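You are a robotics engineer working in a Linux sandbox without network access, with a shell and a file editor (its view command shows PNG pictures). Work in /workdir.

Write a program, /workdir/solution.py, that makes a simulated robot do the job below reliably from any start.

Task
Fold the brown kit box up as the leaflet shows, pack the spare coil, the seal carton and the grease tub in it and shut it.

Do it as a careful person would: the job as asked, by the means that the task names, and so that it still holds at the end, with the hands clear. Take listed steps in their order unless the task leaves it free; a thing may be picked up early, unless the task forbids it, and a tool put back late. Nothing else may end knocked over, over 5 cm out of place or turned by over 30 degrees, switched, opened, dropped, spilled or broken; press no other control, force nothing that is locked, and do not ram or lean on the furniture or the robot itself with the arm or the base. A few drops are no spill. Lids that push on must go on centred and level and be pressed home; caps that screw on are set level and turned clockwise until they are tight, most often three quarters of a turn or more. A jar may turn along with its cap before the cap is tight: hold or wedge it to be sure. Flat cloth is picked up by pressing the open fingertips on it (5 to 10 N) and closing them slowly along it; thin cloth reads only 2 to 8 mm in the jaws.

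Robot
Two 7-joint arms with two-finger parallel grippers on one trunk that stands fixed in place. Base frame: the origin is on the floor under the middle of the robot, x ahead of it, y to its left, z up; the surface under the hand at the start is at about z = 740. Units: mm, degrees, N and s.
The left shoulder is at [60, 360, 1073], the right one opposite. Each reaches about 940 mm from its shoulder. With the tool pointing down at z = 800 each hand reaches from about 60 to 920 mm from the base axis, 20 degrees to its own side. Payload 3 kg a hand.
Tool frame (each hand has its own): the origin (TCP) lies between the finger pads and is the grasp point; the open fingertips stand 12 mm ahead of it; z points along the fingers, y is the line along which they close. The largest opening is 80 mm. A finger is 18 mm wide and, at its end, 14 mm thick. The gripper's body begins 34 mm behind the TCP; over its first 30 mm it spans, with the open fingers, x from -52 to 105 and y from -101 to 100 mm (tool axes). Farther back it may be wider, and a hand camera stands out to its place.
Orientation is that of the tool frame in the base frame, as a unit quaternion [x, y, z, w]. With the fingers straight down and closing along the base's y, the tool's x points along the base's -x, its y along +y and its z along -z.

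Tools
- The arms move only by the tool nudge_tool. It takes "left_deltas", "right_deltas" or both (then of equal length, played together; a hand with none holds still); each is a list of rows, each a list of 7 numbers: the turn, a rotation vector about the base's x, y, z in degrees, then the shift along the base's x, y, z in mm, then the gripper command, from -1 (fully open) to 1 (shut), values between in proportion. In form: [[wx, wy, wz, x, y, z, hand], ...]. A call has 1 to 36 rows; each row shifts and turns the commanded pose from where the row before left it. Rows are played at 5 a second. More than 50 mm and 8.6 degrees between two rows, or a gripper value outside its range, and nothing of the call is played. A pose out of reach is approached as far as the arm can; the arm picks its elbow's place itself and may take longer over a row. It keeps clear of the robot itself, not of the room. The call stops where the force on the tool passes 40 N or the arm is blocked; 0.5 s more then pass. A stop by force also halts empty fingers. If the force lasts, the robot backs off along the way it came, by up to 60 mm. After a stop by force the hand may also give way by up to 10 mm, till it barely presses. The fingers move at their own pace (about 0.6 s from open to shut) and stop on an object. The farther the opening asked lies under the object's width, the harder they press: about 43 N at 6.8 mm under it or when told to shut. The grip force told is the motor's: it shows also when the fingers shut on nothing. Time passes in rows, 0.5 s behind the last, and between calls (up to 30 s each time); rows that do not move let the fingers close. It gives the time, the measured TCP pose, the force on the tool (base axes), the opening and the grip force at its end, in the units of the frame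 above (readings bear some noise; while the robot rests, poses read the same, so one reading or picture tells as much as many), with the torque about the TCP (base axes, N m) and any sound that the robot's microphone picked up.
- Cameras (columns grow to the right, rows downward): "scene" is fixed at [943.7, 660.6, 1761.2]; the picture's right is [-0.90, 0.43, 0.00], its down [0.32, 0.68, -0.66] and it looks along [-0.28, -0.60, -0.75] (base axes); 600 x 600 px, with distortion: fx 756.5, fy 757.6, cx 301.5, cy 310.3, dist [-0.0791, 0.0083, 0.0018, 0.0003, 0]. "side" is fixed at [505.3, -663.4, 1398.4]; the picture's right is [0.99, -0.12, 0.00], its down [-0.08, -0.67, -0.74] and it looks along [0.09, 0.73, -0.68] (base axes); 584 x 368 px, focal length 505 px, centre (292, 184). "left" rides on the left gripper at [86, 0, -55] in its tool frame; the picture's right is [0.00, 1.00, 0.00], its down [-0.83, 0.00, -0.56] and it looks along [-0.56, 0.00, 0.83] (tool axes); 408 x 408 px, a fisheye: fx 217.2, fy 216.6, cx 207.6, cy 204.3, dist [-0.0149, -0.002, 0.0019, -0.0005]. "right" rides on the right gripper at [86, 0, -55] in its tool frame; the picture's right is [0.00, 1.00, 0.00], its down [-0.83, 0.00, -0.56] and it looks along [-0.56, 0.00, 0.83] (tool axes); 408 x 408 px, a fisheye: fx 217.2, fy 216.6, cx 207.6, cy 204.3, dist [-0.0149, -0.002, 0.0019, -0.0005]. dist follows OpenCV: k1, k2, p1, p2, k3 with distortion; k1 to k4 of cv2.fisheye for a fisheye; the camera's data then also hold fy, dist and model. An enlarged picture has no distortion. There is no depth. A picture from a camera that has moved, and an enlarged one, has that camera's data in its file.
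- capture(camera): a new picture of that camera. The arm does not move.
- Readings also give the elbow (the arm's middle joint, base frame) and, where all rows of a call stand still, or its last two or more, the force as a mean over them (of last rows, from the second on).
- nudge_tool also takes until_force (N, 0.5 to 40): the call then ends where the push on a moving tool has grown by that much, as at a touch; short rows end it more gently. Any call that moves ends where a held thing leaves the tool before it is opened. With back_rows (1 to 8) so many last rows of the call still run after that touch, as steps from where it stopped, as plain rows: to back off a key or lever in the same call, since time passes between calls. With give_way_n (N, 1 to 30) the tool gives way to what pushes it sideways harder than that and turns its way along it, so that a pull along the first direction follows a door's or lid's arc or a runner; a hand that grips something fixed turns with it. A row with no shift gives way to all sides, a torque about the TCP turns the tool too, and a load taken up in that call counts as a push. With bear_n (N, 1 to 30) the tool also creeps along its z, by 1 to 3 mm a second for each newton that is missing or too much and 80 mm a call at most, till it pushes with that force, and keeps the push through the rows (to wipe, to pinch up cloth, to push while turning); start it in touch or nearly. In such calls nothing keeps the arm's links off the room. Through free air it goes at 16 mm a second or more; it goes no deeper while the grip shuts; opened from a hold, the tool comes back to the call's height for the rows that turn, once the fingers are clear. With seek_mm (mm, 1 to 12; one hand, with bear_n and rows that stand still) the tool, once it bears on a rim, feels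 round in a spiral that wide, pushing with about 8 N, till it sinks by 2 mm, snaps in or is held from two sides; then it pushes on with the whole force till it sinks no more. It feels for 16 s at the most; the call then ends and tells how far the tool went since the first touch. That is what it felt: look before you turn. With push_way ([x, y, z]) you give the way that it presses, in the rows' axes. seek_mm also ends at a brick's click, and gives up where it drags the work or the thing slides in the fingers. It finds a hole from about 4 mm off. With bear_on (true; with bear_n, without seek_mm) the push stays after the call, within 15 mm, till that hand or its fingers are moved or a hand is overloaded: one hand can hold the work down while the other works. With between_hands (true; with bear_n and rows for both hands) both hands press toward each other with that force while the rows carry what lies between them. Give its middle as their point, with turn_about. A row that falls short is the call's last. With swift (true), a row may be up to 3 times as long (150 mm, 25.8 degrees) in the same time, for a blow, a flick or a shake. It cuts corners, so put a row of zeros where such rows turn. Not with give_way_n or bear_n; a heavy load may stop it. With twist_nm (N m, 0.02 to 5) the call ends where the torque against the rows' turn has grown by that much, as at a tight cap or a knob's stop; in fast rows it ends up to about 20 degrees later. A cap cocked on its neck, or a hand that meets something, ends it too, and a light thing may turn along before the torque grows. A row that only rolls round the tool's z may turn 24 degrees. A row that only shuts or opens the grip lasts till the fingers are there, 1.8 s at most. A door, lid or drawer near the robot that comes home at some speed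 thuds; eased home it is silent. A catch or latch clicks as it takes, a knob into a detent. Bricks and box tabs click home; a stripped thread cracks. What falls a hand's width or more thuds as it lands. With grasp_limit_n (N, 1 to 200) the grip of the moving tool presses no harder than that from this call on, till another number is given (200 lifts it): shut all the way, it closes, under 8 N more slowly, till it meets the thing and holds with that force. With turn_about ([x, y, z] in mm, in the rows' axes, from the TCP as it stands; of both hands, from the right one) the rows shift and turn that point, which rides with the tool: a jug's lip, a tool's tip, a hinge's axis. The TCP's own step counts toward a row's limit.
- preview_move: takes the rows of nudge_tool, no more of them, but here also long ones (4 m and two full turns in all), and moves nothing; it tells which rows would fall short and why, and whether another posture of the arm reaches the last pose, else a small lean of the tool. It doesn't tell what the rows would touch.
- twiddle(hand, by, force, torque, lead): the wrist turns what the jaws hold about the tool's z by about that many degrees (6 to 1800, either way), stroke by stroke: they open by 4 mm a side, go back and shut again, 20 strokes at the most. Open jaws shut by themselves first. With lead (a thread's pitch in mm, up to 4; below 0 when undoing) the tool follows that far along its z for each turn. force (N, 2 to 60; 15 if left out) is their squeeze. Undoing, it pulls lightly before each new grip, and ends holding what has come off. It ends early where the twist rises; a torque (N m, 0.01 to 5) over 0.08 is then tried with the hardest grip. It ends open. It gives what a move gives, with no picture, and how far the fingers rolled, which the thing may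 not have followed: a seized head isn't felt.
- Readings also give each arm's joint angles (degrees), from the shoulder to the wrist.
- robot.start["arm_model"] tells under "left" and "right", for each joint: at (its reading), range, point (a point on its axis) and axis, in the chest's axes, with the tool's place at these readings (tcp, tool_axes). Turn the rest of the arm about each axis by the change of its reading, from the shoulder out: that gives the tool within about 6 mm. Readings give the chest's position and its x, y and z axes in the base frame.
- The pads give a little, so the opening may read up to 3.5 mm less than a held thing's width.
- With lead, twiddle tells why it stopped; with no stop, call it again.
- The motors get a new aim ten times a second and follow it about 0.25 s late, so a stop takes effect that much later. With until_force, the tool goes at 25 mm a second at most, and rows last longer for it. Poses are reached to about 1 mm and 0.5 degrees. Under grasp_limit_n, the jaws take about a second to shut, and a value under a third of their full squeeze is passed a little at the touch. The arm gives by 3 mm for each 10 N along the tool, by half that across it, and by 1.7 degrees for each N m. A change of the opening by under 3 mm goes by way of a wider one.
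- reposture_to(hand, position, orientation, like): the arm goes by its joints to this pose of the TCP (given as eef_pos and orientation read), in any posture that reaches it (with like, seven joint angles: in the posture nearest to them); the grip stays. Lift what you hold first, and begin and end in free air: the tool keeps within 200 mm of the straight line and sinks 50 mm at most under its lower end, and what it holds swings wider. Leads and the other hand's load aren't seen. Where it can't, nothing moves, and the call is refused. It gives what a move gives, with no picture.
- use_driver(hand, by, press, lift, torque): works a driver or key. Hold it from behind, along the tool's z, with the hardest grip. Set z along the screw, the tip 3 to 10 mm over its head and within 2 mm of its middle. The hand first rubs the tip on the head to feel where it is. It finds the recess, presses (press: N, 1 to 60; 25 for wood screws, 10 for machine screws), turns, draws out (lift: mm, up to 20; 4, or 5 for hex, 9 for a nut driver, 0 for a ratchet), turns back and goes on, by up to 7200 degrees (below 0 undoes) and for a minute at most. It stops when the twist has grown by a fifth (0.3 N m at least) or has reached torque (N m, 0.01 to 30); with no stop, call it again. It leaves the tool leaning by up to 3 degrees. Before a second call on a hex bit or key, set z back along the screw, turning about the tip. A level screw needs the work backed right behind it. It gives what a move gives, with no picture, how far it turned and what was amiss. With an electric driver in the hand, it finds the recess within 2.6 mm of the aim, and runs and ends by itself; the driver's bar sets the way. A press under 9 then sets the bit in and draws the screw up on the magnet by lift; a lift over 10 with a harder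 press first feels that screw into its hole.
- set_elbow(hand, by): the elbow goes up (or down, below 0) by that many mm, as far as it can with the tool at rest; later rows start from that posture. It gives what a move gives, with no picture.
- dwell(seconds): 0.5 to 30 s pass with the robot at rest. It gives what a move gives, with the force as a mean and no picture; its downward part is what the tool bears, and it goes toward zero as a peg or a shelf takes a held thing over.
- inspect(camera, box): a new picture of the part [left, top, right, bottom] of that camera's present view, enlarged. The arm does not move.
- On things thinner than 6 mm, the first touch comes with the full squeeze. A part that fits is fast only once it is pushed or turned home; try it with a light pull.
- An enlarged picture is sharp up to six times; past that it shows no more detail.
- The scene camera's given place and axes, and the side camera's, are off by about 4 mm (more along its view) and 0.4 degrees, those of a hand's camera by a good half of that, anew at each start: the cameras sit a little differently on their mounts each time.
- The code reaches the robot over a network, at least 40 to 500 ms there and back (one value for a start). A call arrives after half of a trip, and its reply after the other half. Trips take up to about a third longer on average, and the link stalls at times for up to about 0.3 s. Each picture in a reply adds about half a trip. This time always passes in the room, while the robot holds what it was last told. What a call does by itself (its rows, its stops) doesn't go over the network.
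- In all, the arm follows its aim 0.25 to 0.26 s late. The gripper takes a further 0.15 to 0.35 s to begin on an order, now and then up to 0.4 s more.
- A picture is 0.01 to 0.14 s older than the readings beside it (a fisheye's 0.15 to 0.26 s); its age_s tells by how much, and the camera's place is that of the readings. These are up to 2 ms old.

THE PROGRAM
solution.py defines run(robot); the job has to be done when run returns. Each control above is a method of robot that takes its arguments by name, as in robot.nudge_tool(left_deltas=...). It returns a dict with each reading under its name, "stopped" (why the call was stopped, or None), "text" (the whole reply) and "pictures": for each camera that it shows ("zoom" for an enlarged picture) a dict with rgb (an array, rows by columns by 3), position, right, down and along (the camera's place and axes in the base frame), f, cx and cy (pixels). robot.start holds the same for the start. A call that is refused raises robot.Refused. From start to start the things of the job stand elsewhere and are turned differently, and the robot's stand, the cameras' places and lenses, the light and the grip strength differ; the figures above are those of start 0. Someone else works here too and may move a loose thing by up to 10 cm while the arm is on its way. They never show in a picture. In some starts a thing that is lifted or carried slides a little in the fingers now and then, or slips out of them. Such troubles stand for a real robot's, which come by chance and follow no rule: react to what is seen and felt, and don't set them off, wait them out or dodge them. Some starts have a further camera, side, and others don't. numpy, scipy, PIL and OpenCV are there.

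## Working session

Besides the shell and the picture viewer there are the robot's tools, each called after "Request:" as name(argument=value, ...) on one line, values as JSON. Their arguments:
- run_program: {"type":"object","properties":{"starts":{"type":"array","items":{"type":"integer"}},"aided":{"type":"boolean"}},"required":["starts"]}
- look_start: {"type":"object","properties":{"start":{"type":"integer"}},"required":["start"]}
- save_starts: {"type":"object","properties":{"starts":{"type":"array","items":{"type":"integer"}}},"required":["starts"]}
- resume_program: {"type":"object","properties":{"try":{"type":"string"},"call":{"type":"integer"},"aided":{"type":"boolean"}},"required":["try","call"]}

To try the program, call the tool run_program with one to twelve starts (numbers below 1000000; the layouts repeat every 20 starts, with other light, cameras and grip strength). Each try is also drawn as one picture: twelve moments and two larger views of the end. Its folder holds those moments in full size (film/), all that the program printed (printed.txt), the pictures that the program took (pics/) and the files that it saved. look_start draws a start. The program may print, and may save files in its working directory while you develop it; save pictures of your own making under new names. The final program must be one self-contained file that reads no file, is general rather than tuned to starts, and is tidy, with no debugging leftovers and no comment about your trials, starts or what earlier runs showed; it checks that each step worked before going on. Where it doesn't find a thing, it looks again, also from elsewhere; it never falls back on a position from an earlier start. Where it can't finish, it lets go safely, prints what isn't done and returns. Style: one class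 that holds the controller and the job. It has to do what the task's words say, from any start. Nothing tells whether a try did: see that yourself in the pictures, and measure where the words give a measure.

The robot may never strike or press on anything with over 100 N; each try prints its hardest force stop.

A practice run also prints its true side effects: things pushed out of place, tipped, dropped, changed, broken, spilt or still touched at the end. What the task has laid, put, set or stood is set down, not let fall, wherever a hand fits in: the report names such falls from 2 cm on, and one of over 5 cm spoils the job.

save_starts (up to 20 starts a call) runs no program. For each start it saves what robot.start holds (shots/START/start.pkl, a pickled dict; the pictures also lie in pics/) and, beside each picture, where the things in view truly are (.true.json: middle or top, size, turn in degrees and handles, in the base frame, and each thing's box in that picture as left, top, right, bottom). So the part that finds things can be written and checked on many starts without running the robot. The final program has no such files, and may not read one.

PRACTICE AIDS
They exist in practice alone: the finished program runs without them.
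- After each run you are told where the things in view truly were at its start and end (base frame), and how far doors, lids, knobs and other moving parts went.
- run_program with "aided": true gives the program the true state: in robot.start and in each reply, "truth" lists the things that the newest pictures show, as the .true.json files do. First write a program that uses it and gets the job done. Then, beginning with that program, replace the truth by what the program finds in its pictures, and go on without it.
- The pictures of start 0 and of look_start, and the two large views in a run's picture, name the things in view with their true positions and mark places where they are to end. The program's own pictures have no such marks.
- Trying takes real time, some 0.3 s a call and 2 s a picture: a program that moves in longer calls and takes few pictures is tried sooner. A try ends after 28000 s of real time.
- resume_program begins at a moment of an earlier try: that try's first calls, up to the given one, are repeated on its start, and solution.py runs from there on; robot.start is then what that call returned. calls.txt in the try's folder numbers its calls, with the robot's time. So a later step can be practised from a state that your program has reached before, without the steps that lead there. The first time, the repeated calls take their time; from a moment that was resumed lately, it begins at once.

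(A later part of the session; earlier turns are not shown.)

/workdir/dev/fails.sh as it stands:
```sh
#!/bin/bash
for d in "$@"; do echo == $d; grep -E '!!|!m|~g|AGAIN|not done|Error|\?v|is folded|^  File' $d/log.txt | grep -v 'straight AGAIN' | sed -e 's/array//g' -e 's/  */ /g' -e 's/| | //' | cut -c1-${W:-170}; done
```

```bash
cd /workdir/runs; W=175 ../dev/fails.sh 050_start228 050_start235 050_start236 050_start231 050_start238 | grep -v '~g'
```

```text
== 050_start228
67 !! the seal carton has moved w=79.9,79.9 d-1,-0,-0 
83 ## move the seal carton aside AGAIN @549,44,-30 sw1,2 d-1,-0,-0 
100 !! the seal carton has moved w=79.9,79.9 d-1,-0,-0 
116 ## move the seal carton aside AGAIN @549,43,-30 sw2,3 d-1,-0,-0 
133 !! the seal carton has moved w=79.9,79.9 d-1,-0,-0 
148 ## move the seal carton aside AGAIN @549,44,-30 sw2,3 d-1,-0,-0 
165 !! the seal carton has moved w=79.9,79.9 d-1,-0,-0 
180 ## move the seal carton aside AGAIN @549,44,-30 sw2,2 d-1,-0,-0 
196 !! the seal carton has moved w=79.9,79.9 d-1,-0,-0 
211 ## move the seal carton aside AGAIN @549,44,-30 sw2,3 d-1,-0,-0 
226 !! the seal carton has moved w=79.9,79.9 d-1,-0,-0 
The job is not done. Could not move the seal carton aside, nor do what follows it: 6 tries have failed.
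== 050_start235
659 ## raise the front wall AGAIN @452,-13,1 sw-1,-4 d0,0,0 
1324 !! the seal carton has moved w=80.0,80.1 d-1,0,0 
1339 ## pack the seal carton AGAIN @428,-8,1 sw-0,-0 d-0,0,0 
1351 !! the seal carton has moved w=80.0,80.1 d-0,0,0 
1365 ## pack the seal carton AGAIN @429,-8,1 sw-0,-0 d-1,0,0 
1377 !! the seal carton has moved w=80.0,80.1 d-1,0,0 
1392 ## pack the seal carton AGAIN @428,-9,1 sw-0,-0 d-0,1,0 
1404 !! the seal carton has moved w=80.0,80.1 d-0,1,0 
1418 ## pack the seal carton AGAIN @428,-8,1 sw-0,-0 d-0,0,0 
1430 !! the seal carton has moved w=80.0,80.1 d-0,0,0 
1444 ## pack the seal carton AGAIN @428,-8,1 sw-0,-0 d-0,0,0 
1456 !! the seal carton has moved w=80.0,80.1 d-0,0,0 
The job is not done. Could not pack the seal carton, nor do what follows it: 6 tries have failed.
== 050_start236
636 ## raise the front wall AGAIN @426,-8,1 sw-2,-7 d-1,-0,0 
1265 !! the seal carton has moved w=80.0,80.1 d-0,0,1 
1279 ## pack the seal carton AGAIN @431,-12,-0 sw-1,0 d-0,1,0 
1290 !! the seal carton has moved w=80.0,80.1 d-0,1,0 
1303 ## pack the seal carton AGAIN @431,-11,-0 sw-1,-0 d-0,0,0 
1314 !! the seal carton has moved w=80.0,80.1 d-0,0,0 
1328 ## pack the seal carton AGAIN @431,-11,-1 sw-1,0 d-0,0,1 
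1339 !! the seal carton has moved w=80.0,80.1 d-0,0,1 
1352 ## pack the seal carton AGAIN @432,-11,-0 sw-1,-0 d-1,0,0 
1363 !! the seal carton has moved w=80.0,80.1 d-1,0,0 
1376 ## pack the seal carton AGAIN @431,-11,-0 sw-1,-0 d-0,0,0 
1387 !! the seal carton has moved w=80.0,80.1 d-0,0,0 
The job is not done. Could not pack the seal carton, nor do what follows it: 6 tries have failed.
== 050_start231
658 ## raise the front wall AGAIN @505,2,-0 sw2,2 d1,-1,0 
756 ## raise the front wall AGAIN @507,2,0 sw2,3 d1,0,-0 
1230 ## fold the flap AGAIN @374,-1,-0 sw-19,-13 d1,-0,0 
1381 ## move the grease tub aside AGAIN @473,75,-1 sw-1,21 d-0,-0,-0 
1408 !! a finger lands on the grease tub w=79.4,57.9 d3,-4,1 R-0,1,2
1421 ## move the grease tub aside AGAIN @476,70,0 sw0,1 d0,-0,-0 
1434 !! a finger lands on the grease tub w=79.4,57.7 d2,-1,-0 R-1,-0,3
1446 ## move the grease tub aside AGAIN @477,69,0 sw0,1 d-0,-1,-0 
1460 !! a finger lands on the grease tub w=79.4,58.3 d2,-2,1 R-0,0,2
1472 ## move the grease tub aside AGAIN @478,67,1 sw0,1 d1,-0,0 
1484 !! a finger lands on the grease tub w=79.4,73.4 d-0,3,-1 
1497 ## move the grease tub aside AGAIN @478,69,0 sw0,1 d-0,-0,-0 
1511 !! a finger lands on the grease tub w=79.4,58.4 d3,-1,-0 R0,-0,4
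The job is not done. Could not move the grease tub aside, nor do what follows it: 6 tries have failed.
== 050_start238
359 !m look:663 out of reachow 5 (row 5: the arm would meet the other arm; short by 6.0 mm and 7.0 degrees)[ 5. -144. 161.]sw-18,8 d1,-0,-0 L-3,4,24
373 ## fold the right side AGAIN @555,-3,-3 sw2,2 d-1,0,-1 
829 ## raise the front wall AGAIN @559,-9,-2 sw12,7 d-1,-0,-0 
1176 ?v v36 n2 0.88 d-2,1,-1 rs=101/90
1176 ## fold the left wing AGAIN @432,-7,1 sw-14,-10 d-2,1,-1 
1347 !m lift_edge:758 stopped in row 4 (left hand): F at [ 199. -111. 24.]sw26,28 | fl=35 rw=0 | d-0,5,-1 
1352 !m release:403 a hand falls short[203. 58. 109.]sw25,26 d-0,5,-1 
1366 ## fold the right wing AGAIN @433,-4,1 sw-1,-1 d-2,1,-1 
1528 ## fold the flap AGAIN @434,-4,1 sw-1,-3 d-1,1,-1 
1587 ## fold the flap AGAIN @435,-3,1 sw-1,-3 d-1,1,-1 
1841 !! a finger lands on the seal carton w=80.2,80.0 d-2,-0,-1 
1854 ## pack the seal carton AGAIN @529,-2,1 sw1,1 d-2,-0,-1 
1865 !! the seal carton has moved w=80.1,80.0 d-2,-0,-1 
1879 ## pack the seal carton AGAIN @529,-2,1 sw1,1 d-2,-0,-1 
1952 !m swing_lid:1105 out of reachow 13 (row 13: the arm is stretched; short by 16.0 mm and 5.0 degrees)[-56. 82. 156.] [229. -9. 158.]sw-1,17 d-1,0,-1 
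1967 ## shut the lid AGAIN @529,-2,1 sw1,1 d-1,0,-1 
1973 !m swing_lid:1105 out of reachow 13 (row 13: the arm is stretched; short by 12.0 mm and 4.0 degrees)[-58. 82. 157.] [230. -8. 155.]sw0,15 d-1,0,-1 
1974 !m release:403 out of reachow 6 (row 6: the arm is stretched; short by 8.0 mm and 0.0 degrees)[229. -10. 180.]sw0,11 d-1,0,-1 
The job is not done. Could not shut the lid, nor do what follows it: too many.
```

```bash
cd /workdir/runs; for s in 228 235 236 238; do grep -E 'v[0-9]+ seal' 050_start$s/log.txt | sed -e 's/array//g' -e 's/  */ /g' | head -2 | cut -c1-140; done; grep -E 'v[0-9]+ seal' 050_start238/log.txt | sed -e 's/array//g' -e 's/  */ /g' | tail -6 | cut -c1-140; awk '$1>=1290 && $1<=1385' 050_start231/log.txt | sed -e 's/array//g' -e 's/  */ /g' | cut -c1-150; cd ..; ls runs/050_start228/*thing* | sed -n '5,6p'; ls runs/050_start235/*thing* | tail -2;  ls runs/050_start236/*thing* | tail -2
```

```text
62 v5 seal carton False (([545.9, 239.6]), 4) ([546.0, 239.0, 753.0], 4.0, 0)
67 v6 seal carton False (([550.3, 261.4]), 162) ([546.0, 239.0, 753.0], 4.0, 0)
15 v2 seal carton False (([602. , 186.3]), 127) ([602.0, 189.0, 753.0], 127.0, 0)
19 v3 seal carton False (([598.8, 188.9]), 307) ([602.0, 189.0, 753.0], 127.0, 0)
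53 v5 seal carton False (([578.4, 71.1]), 188) ([581.0, 73.0, 753.0], 7.0, 0)
57 v6 seal carton False (([590.2, 77.1]), 98) ([581.0, 73.0, 753.0], 7.0, 0)
95 v8 seal carton False (([678.2, 138. ]), 288) ([679.0, 138.0, 753.0], 109.0, 0)
96 v9 seal carton False (([678.1, 138.5]), 108) ([679.0, 138.0, 753.0], 109.0, 0)
1833 v55 seal carton False (([686.5, 211.5]), 180) ([686.0, 208.0, 753.0], -180.0, 0)
1837 v56 seal carton False None ([610.0, 199.0, 753.0], -180.0, 0)
1861 v58 seal carton False (([611.5, 201.8]), 180) ([610.0, 199.0, 753.0], -180.0, 0)
1865 v59 seal carton False (([624. , 208.3]), 140) ([610.0, 199.0, 753.0], -180.0, 0)
1900 v61 seal carton False (([611.5, 201.8]), 180) ([610.0, 199.0, 753.0], -180.0, 0)
1904 v62 seal carton False (([614.5, 198.8]), 180) ([610.0, 199.0, 753.0], -180.0, 0)
1296 overfold:776 | f=88 | d2,-1,0 L-8,2,29 R4,-1,4
1300 overfold:778 | f=104 | d2,0,0 L-7,2,30 R3,1,-1
1308 overfold:780 | f=60 | d2,0,-1 L-7,2,29
1318 v36 n2 0.99 d1,1,0 f=58/60
1318 ## set the tray down @373,2,-1 sw-21,-15 | | d1,1,0 
1340 lower_tray:966 | bw=36 fl=0 | d1,0,0 L-0,0,4
1347 v37 n2 0.97 d0,0,-0 fl=0/0 bw=36/36
1347 ## pack the grease tub @475,1,0 sw-0,-0 | | d0,0,-0 
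1355 v38 grease tub False (([ 393.4, -230.4]), 315) ([394.0, -231.0, 754.0], 178.0, 0)
1356 v39 grease tub False (([ 393.4, -231.1]), 225) ([394.0, -231.0, 754.0], 178.0, 0)
1381 v40 n2 0.89 d-0,-0,-0
1381 ## move the grease tub aside AGAIN @473,75,-1 sw-1,21 | | d-0,-0,-0 
runs/050_start228/v008_thing.pkl
runs/050_start228/v009_thing.pkl
runs/050_start235/v053_thing.pkl
runs/050_start235/v054_thing.pkl
runs/050_start236/v056_thing.pkl
runs/050_start236/v057_thing.pkl
```

```bash
cd /workdir/runs; grep -h '~g' 050_*/log.txt | sed -e 's/,//g' -e 's/[][]/ /g' | awk '{m=$5; if($6<m)m=$6; if($7<m)m=$7; k=$3" "$4; n[k]++; if(!(k in mn)||m<mn[k]){mn[k]=m; l[k]=$0}} END{for(k in n) print n[k], l[k]}' | sed 's/  */ /g'; echo; W=150 ../dev/fails.sh 050_start220 050_start226 050_start230 050_start232 050_start237 050_start233 050_start223 | grep -v '~g' | grep -v 'is folded'
```

```text
1 814 ~g release:403 right 24 99 99 -137. -51. 97. sw07
1 1159 ~g hold_down:375 left 99 20 99 191. 44. 88. sw153
1 564 ~g fold_ear:826 left 99 24 99 49. 52. 31. sw423
3 772 ~g lift_edge:758 right 8 8 99 -151. -51. 59. sw29
1 871 ~g overfold:778 left 4 4 99 199. 63. 9. sw-3220
1 874 ~g raise_front:872 right 99 24 99 -128. -51. 65. sw72
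1 775 ~g lift_edge:761 right 16 12 99 -179. -50. 59. sw28

== 050_start220
310 ## fold the left back ear AGAIN @491,6,4 sw3,1 d1,0,0 
768 ## fold the back wall AGAIN @373,0,0 sw-14,-16 d1,-0,-0 
936 !m look:663 out of reachow 3 (row 3: the arm would meet the other arm; short by 33.0 mm and 0.0 degrees)[ 198. -129. 126.]sw-31,19 d2,2,-0 L-5,4,2
954 ## fold the right wing AGAIN @376,0,0 sw-1,0 d0,1,-0 
1056 ## fold the flap AGAIN @375,2,-0 sw-0,-11 d0,1,0 
1282 !m swing_lid:1105 out of reachw 1 (row 1: joint 7 at its end (1 is at the shoulder); short by 31.0 mm and 0.0 degrees)[-57. 82. 157.] [237. -1. 1
1297 ## shut the lid AGAIN @475,5,-0 sw-0,-0 d-1,-1,0 
1405 ?v v46 n2 0.99 d1,-0,0 bw=87/87 l=94/95 f=87/84 lfe=78/90
== 050_start226
577 ## raise the front wall AGAIN @500,-8,0 sw2,2 d-1,0,-0 
1357 ?v v40 n2 1.00 d0,-0,0 bw=86/87 l=94/95 f=42/85
== 050_start230
453 !m release:403 a hand falls short[173. -37. 107.]sw5,24 d10,-5,0 
468 ## fold the left front ear AGAIN @512,-7,-0 sw1,0 d-0,-1,0 
517 !m release:403 a hand falls short[173. -37. 108.]sw1,12 d5,-4,0 
532 ## fold the left front ear AGAIN @518,-11,0 sw1,0 d-0,-1,-0 
808 !m raise_front:872 out of reachow 29 (row 29: the arm would meet the other arm; short by 4.0 mm and 0.0 degrees)[-137. -50. 58.]sw2,9 | wt=13 | d4
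809 !m release:403 out of reachow 4 (row 4: the arm would meet the other arm; short by 4.0 mm and 0.0 degrees)[-138. -50. 64.]sw2,9 d4,-2,1 L2,1,20
829 ## raise the front wall AGAIN @522,-11,1 sw1,0 d0,-1,0 
1505 !! the seal carton has moved w=80.1,79.7 d-1,-1,0 
1520 ## pack the seal carton AGAIN @479,-6,1 sw0,-0 d-1,-1,0 
1532 !! the seal carton has moved w=80.1,79.7 d-1,-1,0 
1546 ## pack the seal carton AGAIN @479,-6,1 sw0,-0 d-1,-1,0 
1558 !! the seal carton has moved w=80.1,79.7 d-1,-1,0 
1573 ## pack the seal carton AGAIN @479,-6,1 sw0,-0 d-1,-1,0 
1585 !! the seal carton has moved w=80.1,79.7 d-1,-1,0 
1600 ## pack the seal carton AGAIN @479,-6,1 sw0,-0 d-1,-1,0 
== 050_start232
537 ## raise the front wall AGAIN @434,-1,1 sw-2,32 d-1,1,1 
756 ?v v20 n2 0.90 d-1,1,-0 fl=38/38 bw=-1/0 rs=101/90
936 ?v v24 n2 0.91 d-1,2,-1 rs=101/90 rw=97/94
1026 ?v v26 n2 0.91 d-1,1,-0 f=75/59 rs=101/90
1054 ?v v27 n2 0.96 d-0,1,-0 fl=-1/0 bw=36/36 f=73/59
1090 ?v v30 n2 0.97 d-0,1,-0 f=71/59
1128 ?v v33 n2 0.97 d-0,1,-0 f=70/59
== 050_start237
706 ## raise the front wall AGAIN @450,-4,2 sw-1,-4 d-1,1,0 
1402 !! the seal carton has moved w=80.1,79.7 d-1,1,0 
1417 ## pack the seal carton AGAIN @432,4,1 sw-1,0 d-1,1,0 
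1595 ?v v46 n2 1.00 d-1,0,-0 bw=87/87 l=93/95 f=43/85
== 050_start233
262 ## fold the left side AGAIN @560,-63,-2 sw4,2 d0,1,-0 
644 ## raise the front wall AGAIN @563,-63,-1 sw11,13 d1,1,-0 
1220 !! the grease tub has slipped out w=79.9,12.9 d1,0,-0 
1274 ## pack the grease tub AGAIN @525,-58,0 sw3,-1 d1,1,-0 
1363 !! a finger lands on the seal carton w=80.0,79.8 d0,1,-0 
1376 ## pack the seal carton AGAIN @526,-59,0 sw2,-0 d0,1,-0 
== 050_start223
79 !m look:663 out of reachw 1 (row 1: joint 4, 7 at its end (1 is at the shoulder); short by 20.0 mm and 0.0 degrees)[277. 185. 109.] [-251. -143. 20
110 !m drag_blank:733 stopped in row 7 (right hand): F at[83. 72. 5.] [-44. -67. 5.]sw6,2 d19,3,-0 
332 !m lift_edge:754 stopped in row 4 (left hand): the arm was blocked (arm near the other ar[ -0. 137. 2.]sw-17,8 d0,1,-0 R1,-0,3
337 !m release:403 a hand falls short[ 3. -44. 107.]sw-11,5 d0,1,-0 
349 ## fold the left side AGAIN @414,3,5 sw0,0 d0,1,-0 
739 ## raise the front wall AGAIN @417,3,6 sw-2,44 d0,0,0 
798 !m look:663 out of reachow 1 (row 1: the arm would meet the robot's body; short by 29.0 mm and 0.0 degrees)[ 15. 42. 128.] [-182. -51. 98.]sw2,58 
801 !m release:403 out of reachow 3 (row 3: the arm would meet the robot's body; short by 4.0 mm and 0.0 degrees)[-182. -50. 100.]sw-1,60 d0,-1,0 
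802 !m release:403 out of reachow 4 (row 4: the arm would meet the robot's body; short by 4.0 mm and 0.0 degrees)[-182. -50. 102.]sw-1,61 d0,-1,0 
1306 !! the spare coil has moved w=79.8,79.8 d0,0,0 
1318 ## pack the spare coil AGAIN @430,-4,-0 sw-0,0 d0,0,0 
1367 !! the seal carton has moved w=79.9,79.8 d0,0,0 
1380 ## pack the seal carton AGAIN @429,-1,-0 sw-0,-0 d1,-0,0 
1391 !! the seal carton has moved w=79.9,79.8 d1,-0,0 
1406 ## pack the seal carton AGAIN @430,-1,-0 sw-0,0 d0,0,0 
1417 !! the seal carton has moved w=79.9,79.8 d0,0,0 
1430 ## pack the seal carton AGAIN @430,-1,-0 sw-0,-0 d0,0,0 
1580 ?v v58 n2 0.99 d1,-0,-0 bw=86/87 l=94/95 f=42/85
```

```bash
cd /workdir; wc -l src/*.py; cat src/a_head.py src/a_model.py
```

```text
   87 src/a_head.py
   97 src/a_model.py
  240 src/b_motion.py
  281 src/c_vision.py
  517 src/d_job.py
 1222 total
"""Folds the kit box as its leaflet shows, packs the coil, the carton and the tub, and shuts it.

Hand poses are (position, rotation, opening) in the box frame: its origin lies on the table under
the middle of the box's floor, u points to the lid, v to the left and z up. Units: mm, degrees, N.
"""
from collections import Counter
from contextlib import suppress
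from functools import partial

import cv2
import numpy as np
from scipy.spatial.transform import Rotation

TABLE_Z = 740.0
HANDS = ('left', 'right')
SIDE = {'left': 1, 'right': -1}
OTHER = {'left': 'right', 'right': 'left'}
U, V, Z = np.eye(3)
DOWN = np.diag([-1.0, 1.0, -1.0])
TIP = (0, 0, 12)            # middle of the fingertips, in the tool frame
HALF = 1.4                  # half the thickness of the card
CARD_WARMTH = .22           # by how much log(red / blue) of the card exceeds that of the table
WING, FLAP = 94, 60         # the angles at which wings and flap are to rest before the lid is shut
GRID = np.mgrid[60:1100:4., -600:560:4.].transpose(1, 2, 0)
TUB, COIL, CARTON = 'grease tub', 'spare coil', 'seal carton'
SIZE = {TUB: (44, 44, 27), COIL: (44, 36, 28), CARTON: (60, 40, 26)}
PLACE = {TUB: (32, -32), COIL: (32, 36), CARTON: (-24, 0)}
FOOTPRINT = {TUB: (22, 22), COIL: (26, 18), CARTON: (20, 30)}     # half extents along u and v when packed
ENDS = {'back': 1, 'front': -1}
FRONT = ('front wall', 'wall top', 'inner wall')
HINGED = ('floor', 'back wall', 'lid', 'flap')      # these still swing once the tray is locked


def cos(angle):
    return np.cos(np.radians(angle))


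def sin(angle):
    return np.sin(np.radians(angle))


def wrap(angle, period=360):
    return (angle + period / 2) % period - period / 2


def turn(axis, angle):
    return Rotation.from_rotvec(np.radians(angle) * np.asarray(axis, float)).as_matrix()


def level(angle):
    """Unit vector in the table's plane."""
    return cos(angle) * U + sin(angle) * V


def steep(angle):
    """Unit vector that rises by this angle from u."""
    return cos(angle) * U + sin(angle) * Z


def posture(camera, lean=0, way=0):
    """Fingers down, the camera toward one direction and the hand leaning toward another."""
    return turn(np.cross(Z, level(way)), lean) @ turn(Z, camera + 180) @ DOWN


def pose(point, rotation, opening=0, on=TIP):
    """The pose that puts the tool's point `on` at `point`."""
    return np.asarray(point, float) - rotation @ np.asarray(on, float), rotation, opening


def foremost(rotation, way, width=13):
    """The point of the fingertips that lies farthest along a direction."""
    x, y, _ = np.clip(6 * rotation.T @ way, -1, 1)
    return 9 * x, width * y, 12


def standing(point, rotation, opening=0):
    """The pose whose lowest fingertip corner is at the height of `point`."""
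    rise = 9 * abs(rotation[2, 0]) + (opening / 2 + 13) * abs(rotation[2, 1])
    return pose(point + rise * Z, rotation, opening)


def reared(hand_pose, angle):
    """A pose carried along with the tray as it tips up about the crease of the back wall."""
    position, rotation, opening = hand_pose
    hinge, tip = 69 * U + HALF * Z, turn(V, angle)
    return hinge + tip @ (position - hinge), tip @ rotation, opening


def mirrored(*corners):
    return [*corners, *((u, -v) for u, v in corners[::-1])]


def blank_panels():
    """For each panel: the panel it hangs on, the way it leads from their crease, and its flat outline,
    whose first corner lies on that crease. Floor and back wall both rise from the table."""
    panels = {
        'floor': (None, 180, mirrored((69, 81.5), (-69, 81.5))),
        'front wall': ('floor', 180, mirrored((-69, 83), (-112.5, 83))),
        'wall top': ('front wall', 180, mirrored((-112.5, 79), (-118.6, 79))),
        'inner wall': ('wall top', 180, mirrored((-118.6, 79), (-160.3, 76), (-160.3, 63), (-162.7, 60),
                                                 (-162.7, 30), (-160.3, 27))),
        'back wall': (None, 0, mirrored((69, 82), (112.5, 82))),
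        'lid': ('back wall', 0, mirrored((112.5, 77.5), (240.5, 77.5))),
        'flap': ('lid', 0, mirrored((240.5, 74.5), (275.2, 60.3)))}
    for hand, side in SIDE.items():
        for part, parent, way, outline in (
                ('side', 'floor', 90, [(-66, 81.5), (-66, 125), (66, 125), (66, 81.5)]),
                ('front ear', hand + ' side', 180,
                 [(-66, 85.5), (-121.5, 85.5), (-121.5, 113), (-101, 123.5), (-66, 123.5)]),
                ('back ear', hand + ' side', 0, [(66, 85.5), (116.5, 85.5), (116.5, 113), (97, 123), (66, 123)]),
                ('wing', 'lid', 90, [(118, 77.5), (128, 94), (142, 105.5), (158, 112.5), (220, 112.3), (234, 77.5)])):
            panels[f'{hand} {part}'] = parent, way * side, [(u, v * side) for u, v in outline]
    return panels


def rim_points():
    """Points along the edges of each panel. Each comes four times: in place, moved along its edge,
    moved out of its panel, and moved to the card's face."""
    rims = {}
    for name, (_, _, outline) in PANELS.items():
        corners = np.c_[outline, np.full(len(outline), HALF)]
        rims[name] = []
        for first, second in zip(corners, np.roll(corners, -1, axis=0)):
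            length = np.linalg.norm(second - first)
            along, count = (second - first) / length, 1 + int(length / 5)
            out = np.cross(along, Z) * np.sign(np.cross(along, Z) @ (first - corners.mean(axis=0)))
            rims[name] += [first + (k + .5) / count * length * along + [0 * Z, along, out, HALF * Z]
                           for k in range(count)]
    return {name: np.array(points) for name, points in rims.items()}


PANELS = blank_panels()
RIMS = rim_points()
PARTS = {name: np.repeat(list(RIMS), list(map(len, RIMS.values()))) == name for name in PANELS}


def folded(shape):
    """The rim points in the base frame. A shape holds the floor's x, y and yaw, then the folds."""
    frames = {None: (turn(Z, shape[2]), np.r_[shape[:2], TABLE_Z])}
    for (name, (parent, way, outline)), angle in zip(PANELS.items(), shape[3:]):
        (axes, origin), crease = frames[parent], np.r_[outline[0], HALF]
        bend = turn(level(way - 90), angle)
        frames[name] = axes @ bend, origin + axes @ (crease - bend @ crease)
    return np.concatenate([RIMS[name] @ frames[name][0].T + frames[name][1] for name in PANELS])


def project(view, points, mount):
    """Pixels of points in a hand's fisheye picture; mount is the camera's shift and turn off its given place."""
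    axes = np.array([view['right'], view['down'], view['along']]).T
    seen = ((points - view['position']) @ axes - mount[:3]) @ turn(mount[3:], 1)
    aside = np.hypot(seen[..., 0], seen[..., 1]) + 1e-9
    angle = np.arctan2(aside, seen[..., 2])
    scale = angle * np.polyval([*view['dist'][::-1], 1], angle ** 2) / aside
    return seen[..., :2] * scale[..., None] * (view['f'], view['fy']) + (view['cx'] - .5, view['cy'] - .5)


def sample(image, pixels):
    """The image's values at a two-dimensional array of pixels; NaN where there is no picture."""
    return cv2.remap(image, pixels.astype(np.float32), None, cv2.INTER_LINEAR, borderValue=np.nan)


def disc(size):
    return cv2.getStructuringElement(cv2.MORPH_ELLIPSE, (size, size))


def is_yellow(warmth, tint):
    return (warmth > .55) & (tint > .27 * warmth)


# How each thing looks: the mean height of its coloured faces, and a test of their warmth and tint.
COLOURS = {COIL: (19, is_yellow),
           CARTON: (19, lambda warmth, tint: warmth < -.6),
           TUB: (27, lambda warmth, tint: (tint > .15) & (warmth < -.1))}
UPTURNED_TUB = 18, lambda warmth, tint: (warmth < -.06) & (warmth > -.45)


def silhouette(size, pixels):
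    """The mask that the panels fill, given the pixels of their rim points."""
    mask = np.zeros(size, np.uint8)
    for part in PARTS.values():
        cv2.fillPoly(mask, [np.int32(16 * pixels[part])], 1, shift=4)
    return mask
```

```bash
cd /workdir; cat src/b_motion.py
```

```text
class KitBoxJob:
    """The controller and the job. A blocked move raises InterruptedError; giving up, RuntimeError."""

    def __init__(self, robot):
        self.robot = robot
        self.reading = robot.start
        self.clicks = 0
        self.aim = {}
        self.opening = {hand: 80 for hand in HANDS}
        self.set_frame((500, 0), 0)
        self.fold = dict.fromkeys(PANELS, 0.0)
        self.unsure = set()
        self.pushes = {}
        self.mount = {hand: np.zeros(6) for hand in HANDS}
        self.table_colour = {}
        self.limits = {}
        self.things = {}
        self.carrier = None
        for hand in HANDS:
            self.take_aim(hand)

    # ---------------------------------------------------------------- moving the hands

    def set_frame(self, middle, yaw):
        self.origin = np.array([middle[0], middle[1], TABLE_Z])
        self.yaw = wrap(yaw)
        self.axes = turn(Z, yaw)

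    def local(self, hand_pose):
        """A pose in the base frame, told in the box frame."""
        position, rotation, opening = hand_pose
        return self.axes.T @ (position - self.origin), self.axes.T @ rotation, opening

    def measured(self, hand):
        return (np.array(self.reading[hand + '_eef_pos']),
                Rotation.from_quat(self.reading[hand + '_orientation']).as_matrix())

    def where(self, hand, on=TIP):
        position, rotation, _ = self.local((*self.measured(hand), 0))
        return position + rotation @ np.asarray(on, float)

    def force(self, hand):
        return self.axes.T @ self.reading[hand + '_force']

    def width(self, hand):
        return self.reading[hand + '_gripper_width']

    def shifted(self, hand, shift=(0, 0, 0), opening=None):
        position, rotation, was = self.local((*self.aim[hand], self.opening[hand]))
        return position + shift, rotation, was if opening is None else opening

    def take_aim(self, hand, trust=1.0):
        """Draws the remembered aim toward the measured pose, allowing for the arm's give."""
        position, rotation = self.measured(hand)
        load = rotation.T @ self.reading[hand + '_force']
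        loaded = np.linalg.norm(load) > 2.5
        if trust == 1:
            self.aim[hand] = position - loaded * rotation @ (load * [.15, .15, .3]), rotation
        elif not loaded:
            old_position, old_rotation = self.aim[hand]
            twist = Rotation.from_matrix(rotation @ old_rotation.T).as_rotvec()
            self.aim[hand] = (old_position + trust * (position - old_position),
                              Rotation.from_rotvec(trust * twist).as_matrix() @ old_rotation)

    def move(self, goals, step=40, swing=8, still=0, **options):
        """Leads each hand through its poses. False tells that a touch ended the move early."""
        goals = {hand: goal if isinstance(goal, list) else [goal] for hand, goal in goals.items()}
        rows = {hand: [] for hand in goals}
        aim = dict(self.aim)
        for k in range(max(map(len, goals.values()))):
            legs, count = {}, 1
            for hand, poses in goals.items():
                position, rotation, self.opening[hand] = poses[min(k, len(poses) - 1)]
                position, rotation = self.origin + self.axes @ position, self.axes @ rotation
                twist = np.degrees(Rotation.from_matrix(rotation @ aim[hand][1].T).as_rotvec())
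                shift = position - aim[hand][0]
                legs[hand], aim[hand] = np.r_[twist, shift], (position, rotation)
                count = max(count, int(np.ceil(max(np.linalg.norm(twist) / swing,
                                                   np.linalg.norm(shift) / step))))
            for hand, leg in legs.items():
                rows[hand] += [[*(leg / count).tolist(), float(1 - self.opening[hand] / 40)]] * count
        for own in rows.values():
            own += [[0] * 6 + own[-1][6:]] * still
        for first in range(0, len(own), 36):
            self.reading = self.robot.nudge_tool(
                **{hand + '_deltas': rows[hand][first:first + 36] for hand in goals}, **options)
            text, stop = self.reading['text'], self.reading['stopped'] or ''
            self.clicks += sum(line.count('click') for line in text.splitlines() if 'heard' in line)
            if stop or 'out of reach' in text:
                for hand in goals:
                    self.take_aim(hand)
                if 'as was asked' in stop or 'held thing' in stop:
                    return False
                raise InterruptedError(stop or 'out of reach')
        for hand in goals:
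            self.aim[hand] = aim[hand]
            if np.linalg.norm(aim[hand][0] - self.measured(hand)[0]) > 7 + .35 * np.linalg.norm(self.force(hand)):
                self.take_aim(hand)
                raise InterruptedError('a hand falls short')
            lengths = [length for length in np.linalg.norm(np.array(rows[hand])[:, 3:6], axis=1) if length]
            if lengths:
                self.take_aim(hand, .6 if len(lengths) > 1 and max(lengths[-3:]) < 2.6 else .2)
        return True

    def go(self, hand, poses, **options):
        return self.move({hand: poses}, **options)

    def grip(self, hand, opening, still=4, **options):
        return self.go(hand, self.shifted(hand, opening=opening), still=still, **options)

    def wait(self, seconds):
        self.reading = self.robot.dwell(seconds=seconds)

    def wrist(self, hand, rotation):
        """Splits a rotation into a lean and a yaw that lies within the wrist's range."""
        rotation = self.axes @ rotation
        axis = np.cross(Z, -rotation[:, 2])
        size = np.linalg.norm(axis)
        lean = axis / (size + 1e-12) * np.arctan2(size, -rotation[2, 2])
        x, y, _ = Rotation.from_rotvec(-lean).apply(rotation[:, 0])
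        middle = -57 * SIDE[hand]
        return lean, middle + wrap(np.degrees(np.arctan2(y, x)) + 180 - middle)

    def route(self, hand, goal, height):
        """Poses that lead up to a height and across, to above the goal."""
        start = self.shifted(hand)
        (lean0, yaw0), (lean1, yaw1) = self.wrist(hand, start[1]), self.wrist(hand, goal[1])
        first, last = (np.r_[end[0][:2], max(height, end[0][2])] for end in (start, goal))
        poses = [(first, *start[1:])] if start[0][2] < height - 1 else []
        count = 1 + int(max(abs(yaw1 - yaw0) / 7.5, np.linalg.norm(last - first) / 42,
                            np.degrees(np.linalg.norm(lean1 - lean0)) / 3))
        for k in np.linspace(0, 1, count + 1)[1:]:
            lean = Rotation.from_rotvec(lean0 + k * (lean1 - lean0)).as_matrix()
            rotation = self.axes.T @ lean @ turn(Z, yaw0 + k * (yaw1 - yaw0)) @ DOWN
            poses.append((first + k * (last - first), rotation, goal[2]))
        return poses

    def travel(self, goals, height=110, **options):
        """Goes across at a height, and down to the goal only when the fingers are at their opening."""
        self.move({hand: self.route(hand, goal, height) for hand, goal in goals.items()},
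                  step=45, swing=8.5, **options)
        for hand, (_, _, opening) in goals.items():
            if hand != self.carrier and abs(self.width(hand) - opening) > 3:
                self.grip(hand, opening, 6, grasp_limit_n=200)
        if any(position[2] < height for position, _, _ in goals.values()):
            self.move(goals, **options)

    def rise(self, hand, height=100):
        """Lifts a hand straight up, gently at first."""
        rest = max(18, height - self.shifted(hand)[0][2])
        self.go(hand, [self.shifted(hand, k * Z) for k in (2, 4, 7, 11, 18, rest)])

    def park(self, *hands):
        self.travel({hand: self.local(pose((450, 330 * SIDE[hand], TABLE_Z + 210),
                                           posture(90 * SIDE[hand]), 80)) for hand in hands}, 190)

    def creep(self, hand, way, force, most, gain=.16):
        """Pushes in small steps till the force is there; tells whether it came."""
        self.grip(hand, None, 1)
        while most > 0:
            felt = -self.force(hand) @ way
            if felt > .88 * force:
                return True
            step = np.clip((force - felt) * gain, .3, 2)
            self.go(hand, self.shifted(hand, step * way), step=.55, still=2)
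            most -= step
        return False

    def skim(self, hand):
        """Brings the fingertips to just above the table, without touching it."""
        for _ in range(6):
            gap = self.where(hand)[2] - 9 * abs(self.measured(hand)[1][2, 0])
            if .8 < gap < 1.5:
                return
            self.go(hand, self.shifted(hand, .85 * (1.15 - gap) * Z), step=.8, still=2)

    def bear(self, hands, force):
        """Lowers hands that stand just above the card till each presses on it with this force."""
        for _ in range(9):
            missing = {hand: force - self.force(hand)[2] for hand in hands}
            if max(map(abs, missing.values())) < 2:
                break
            self.move({hand: self.shifted(hand, -np.clip(.33 * missing[hand], -2, 4) * Z) for hand in hands},
                      step=1.5, still=2)
        if any(self.force(hand)[2] < force / 2 or self.where(hand)[2] > 12 for hand in hands):
            raise InterruptedError('a hand does not rest on the card')

    def hold_down(self, hand, spot, rotation, opening, force=22):
        """Sets the fingertips on the card and leaves them pressing there."""
        self.travel({hand: standing(np.r_[spot, 12], rotation, opening)}, 100)
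        self.go(hand, standing(np.r_[spot, 4], rotation, opening), step=2, still=2)
        self.bear([hand], force)

    def pinch(self, hand, least, most, force=200):
        """Shuts the fingers on something of a known thickness."""
        self.grip(hand, 0, 5, grasp_limit_n=force)
        for _ in range(10):
            if self.width(hand) < most:
                break
            self.grip(hand, 0, 10)
        if not least < self.width(hand) < most:
            raise InterruptedError('the fingers do not hold what they should')

    def put_down(self, hand):
        """Lowers the thing in the hand till it stands, and lets go."""
        self.go(hand, self.shifted(hand, (-2 - self.where(hand)[2]) * Z), step=3, until_force=3)
        self.grip(hand, min(80, self.width(hand) + 10))
        self.carrier = None

    def release(self, hand, height):
        """Lets go and lifts the hand if it is low."""
        if hand == self.carrier:
            self.put_down(hand)
        if self.opening[hand] == 0 and self.width(hand) > 1.5:
            self.grip(hand, min(80, self.width(hand) + 20))
            self.go(hand, self.shifted(hand, -50 * self.shifted(hand)[1][:, 2]), step=8)
        if self.shifted(hand)[0][2] < height - 3:
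            self.rise(hand, height)

    def by_load(self):
        return sorted(HANDS, key=lambda hand: self.force(hand)[2])

    def reset_arm(self, hand):
        with suppress(self.robot.Refused):
            self.reading = self.robot.reposture_to(
                hand=hand, position=[480, 280 * SIDE[hand], TABLE_Z + 260], orientation=[0, 1, 0, 0],
                like=self.robot.start[hand + '_joint angles'])
        self.take_aim(hand)

    def recover(self):
        """After a blocked move: frees the hands and brings the arms back to their first posture."""
        for height in (110, 110, 200, 200):
            for hand in self.by_load():
                with suppress(InterruptedError):
                    self.release(hand, height)
        for hand in HANDS:
            if self.where(hand)[2] > 90:
                self.reset_arm(hand)
```

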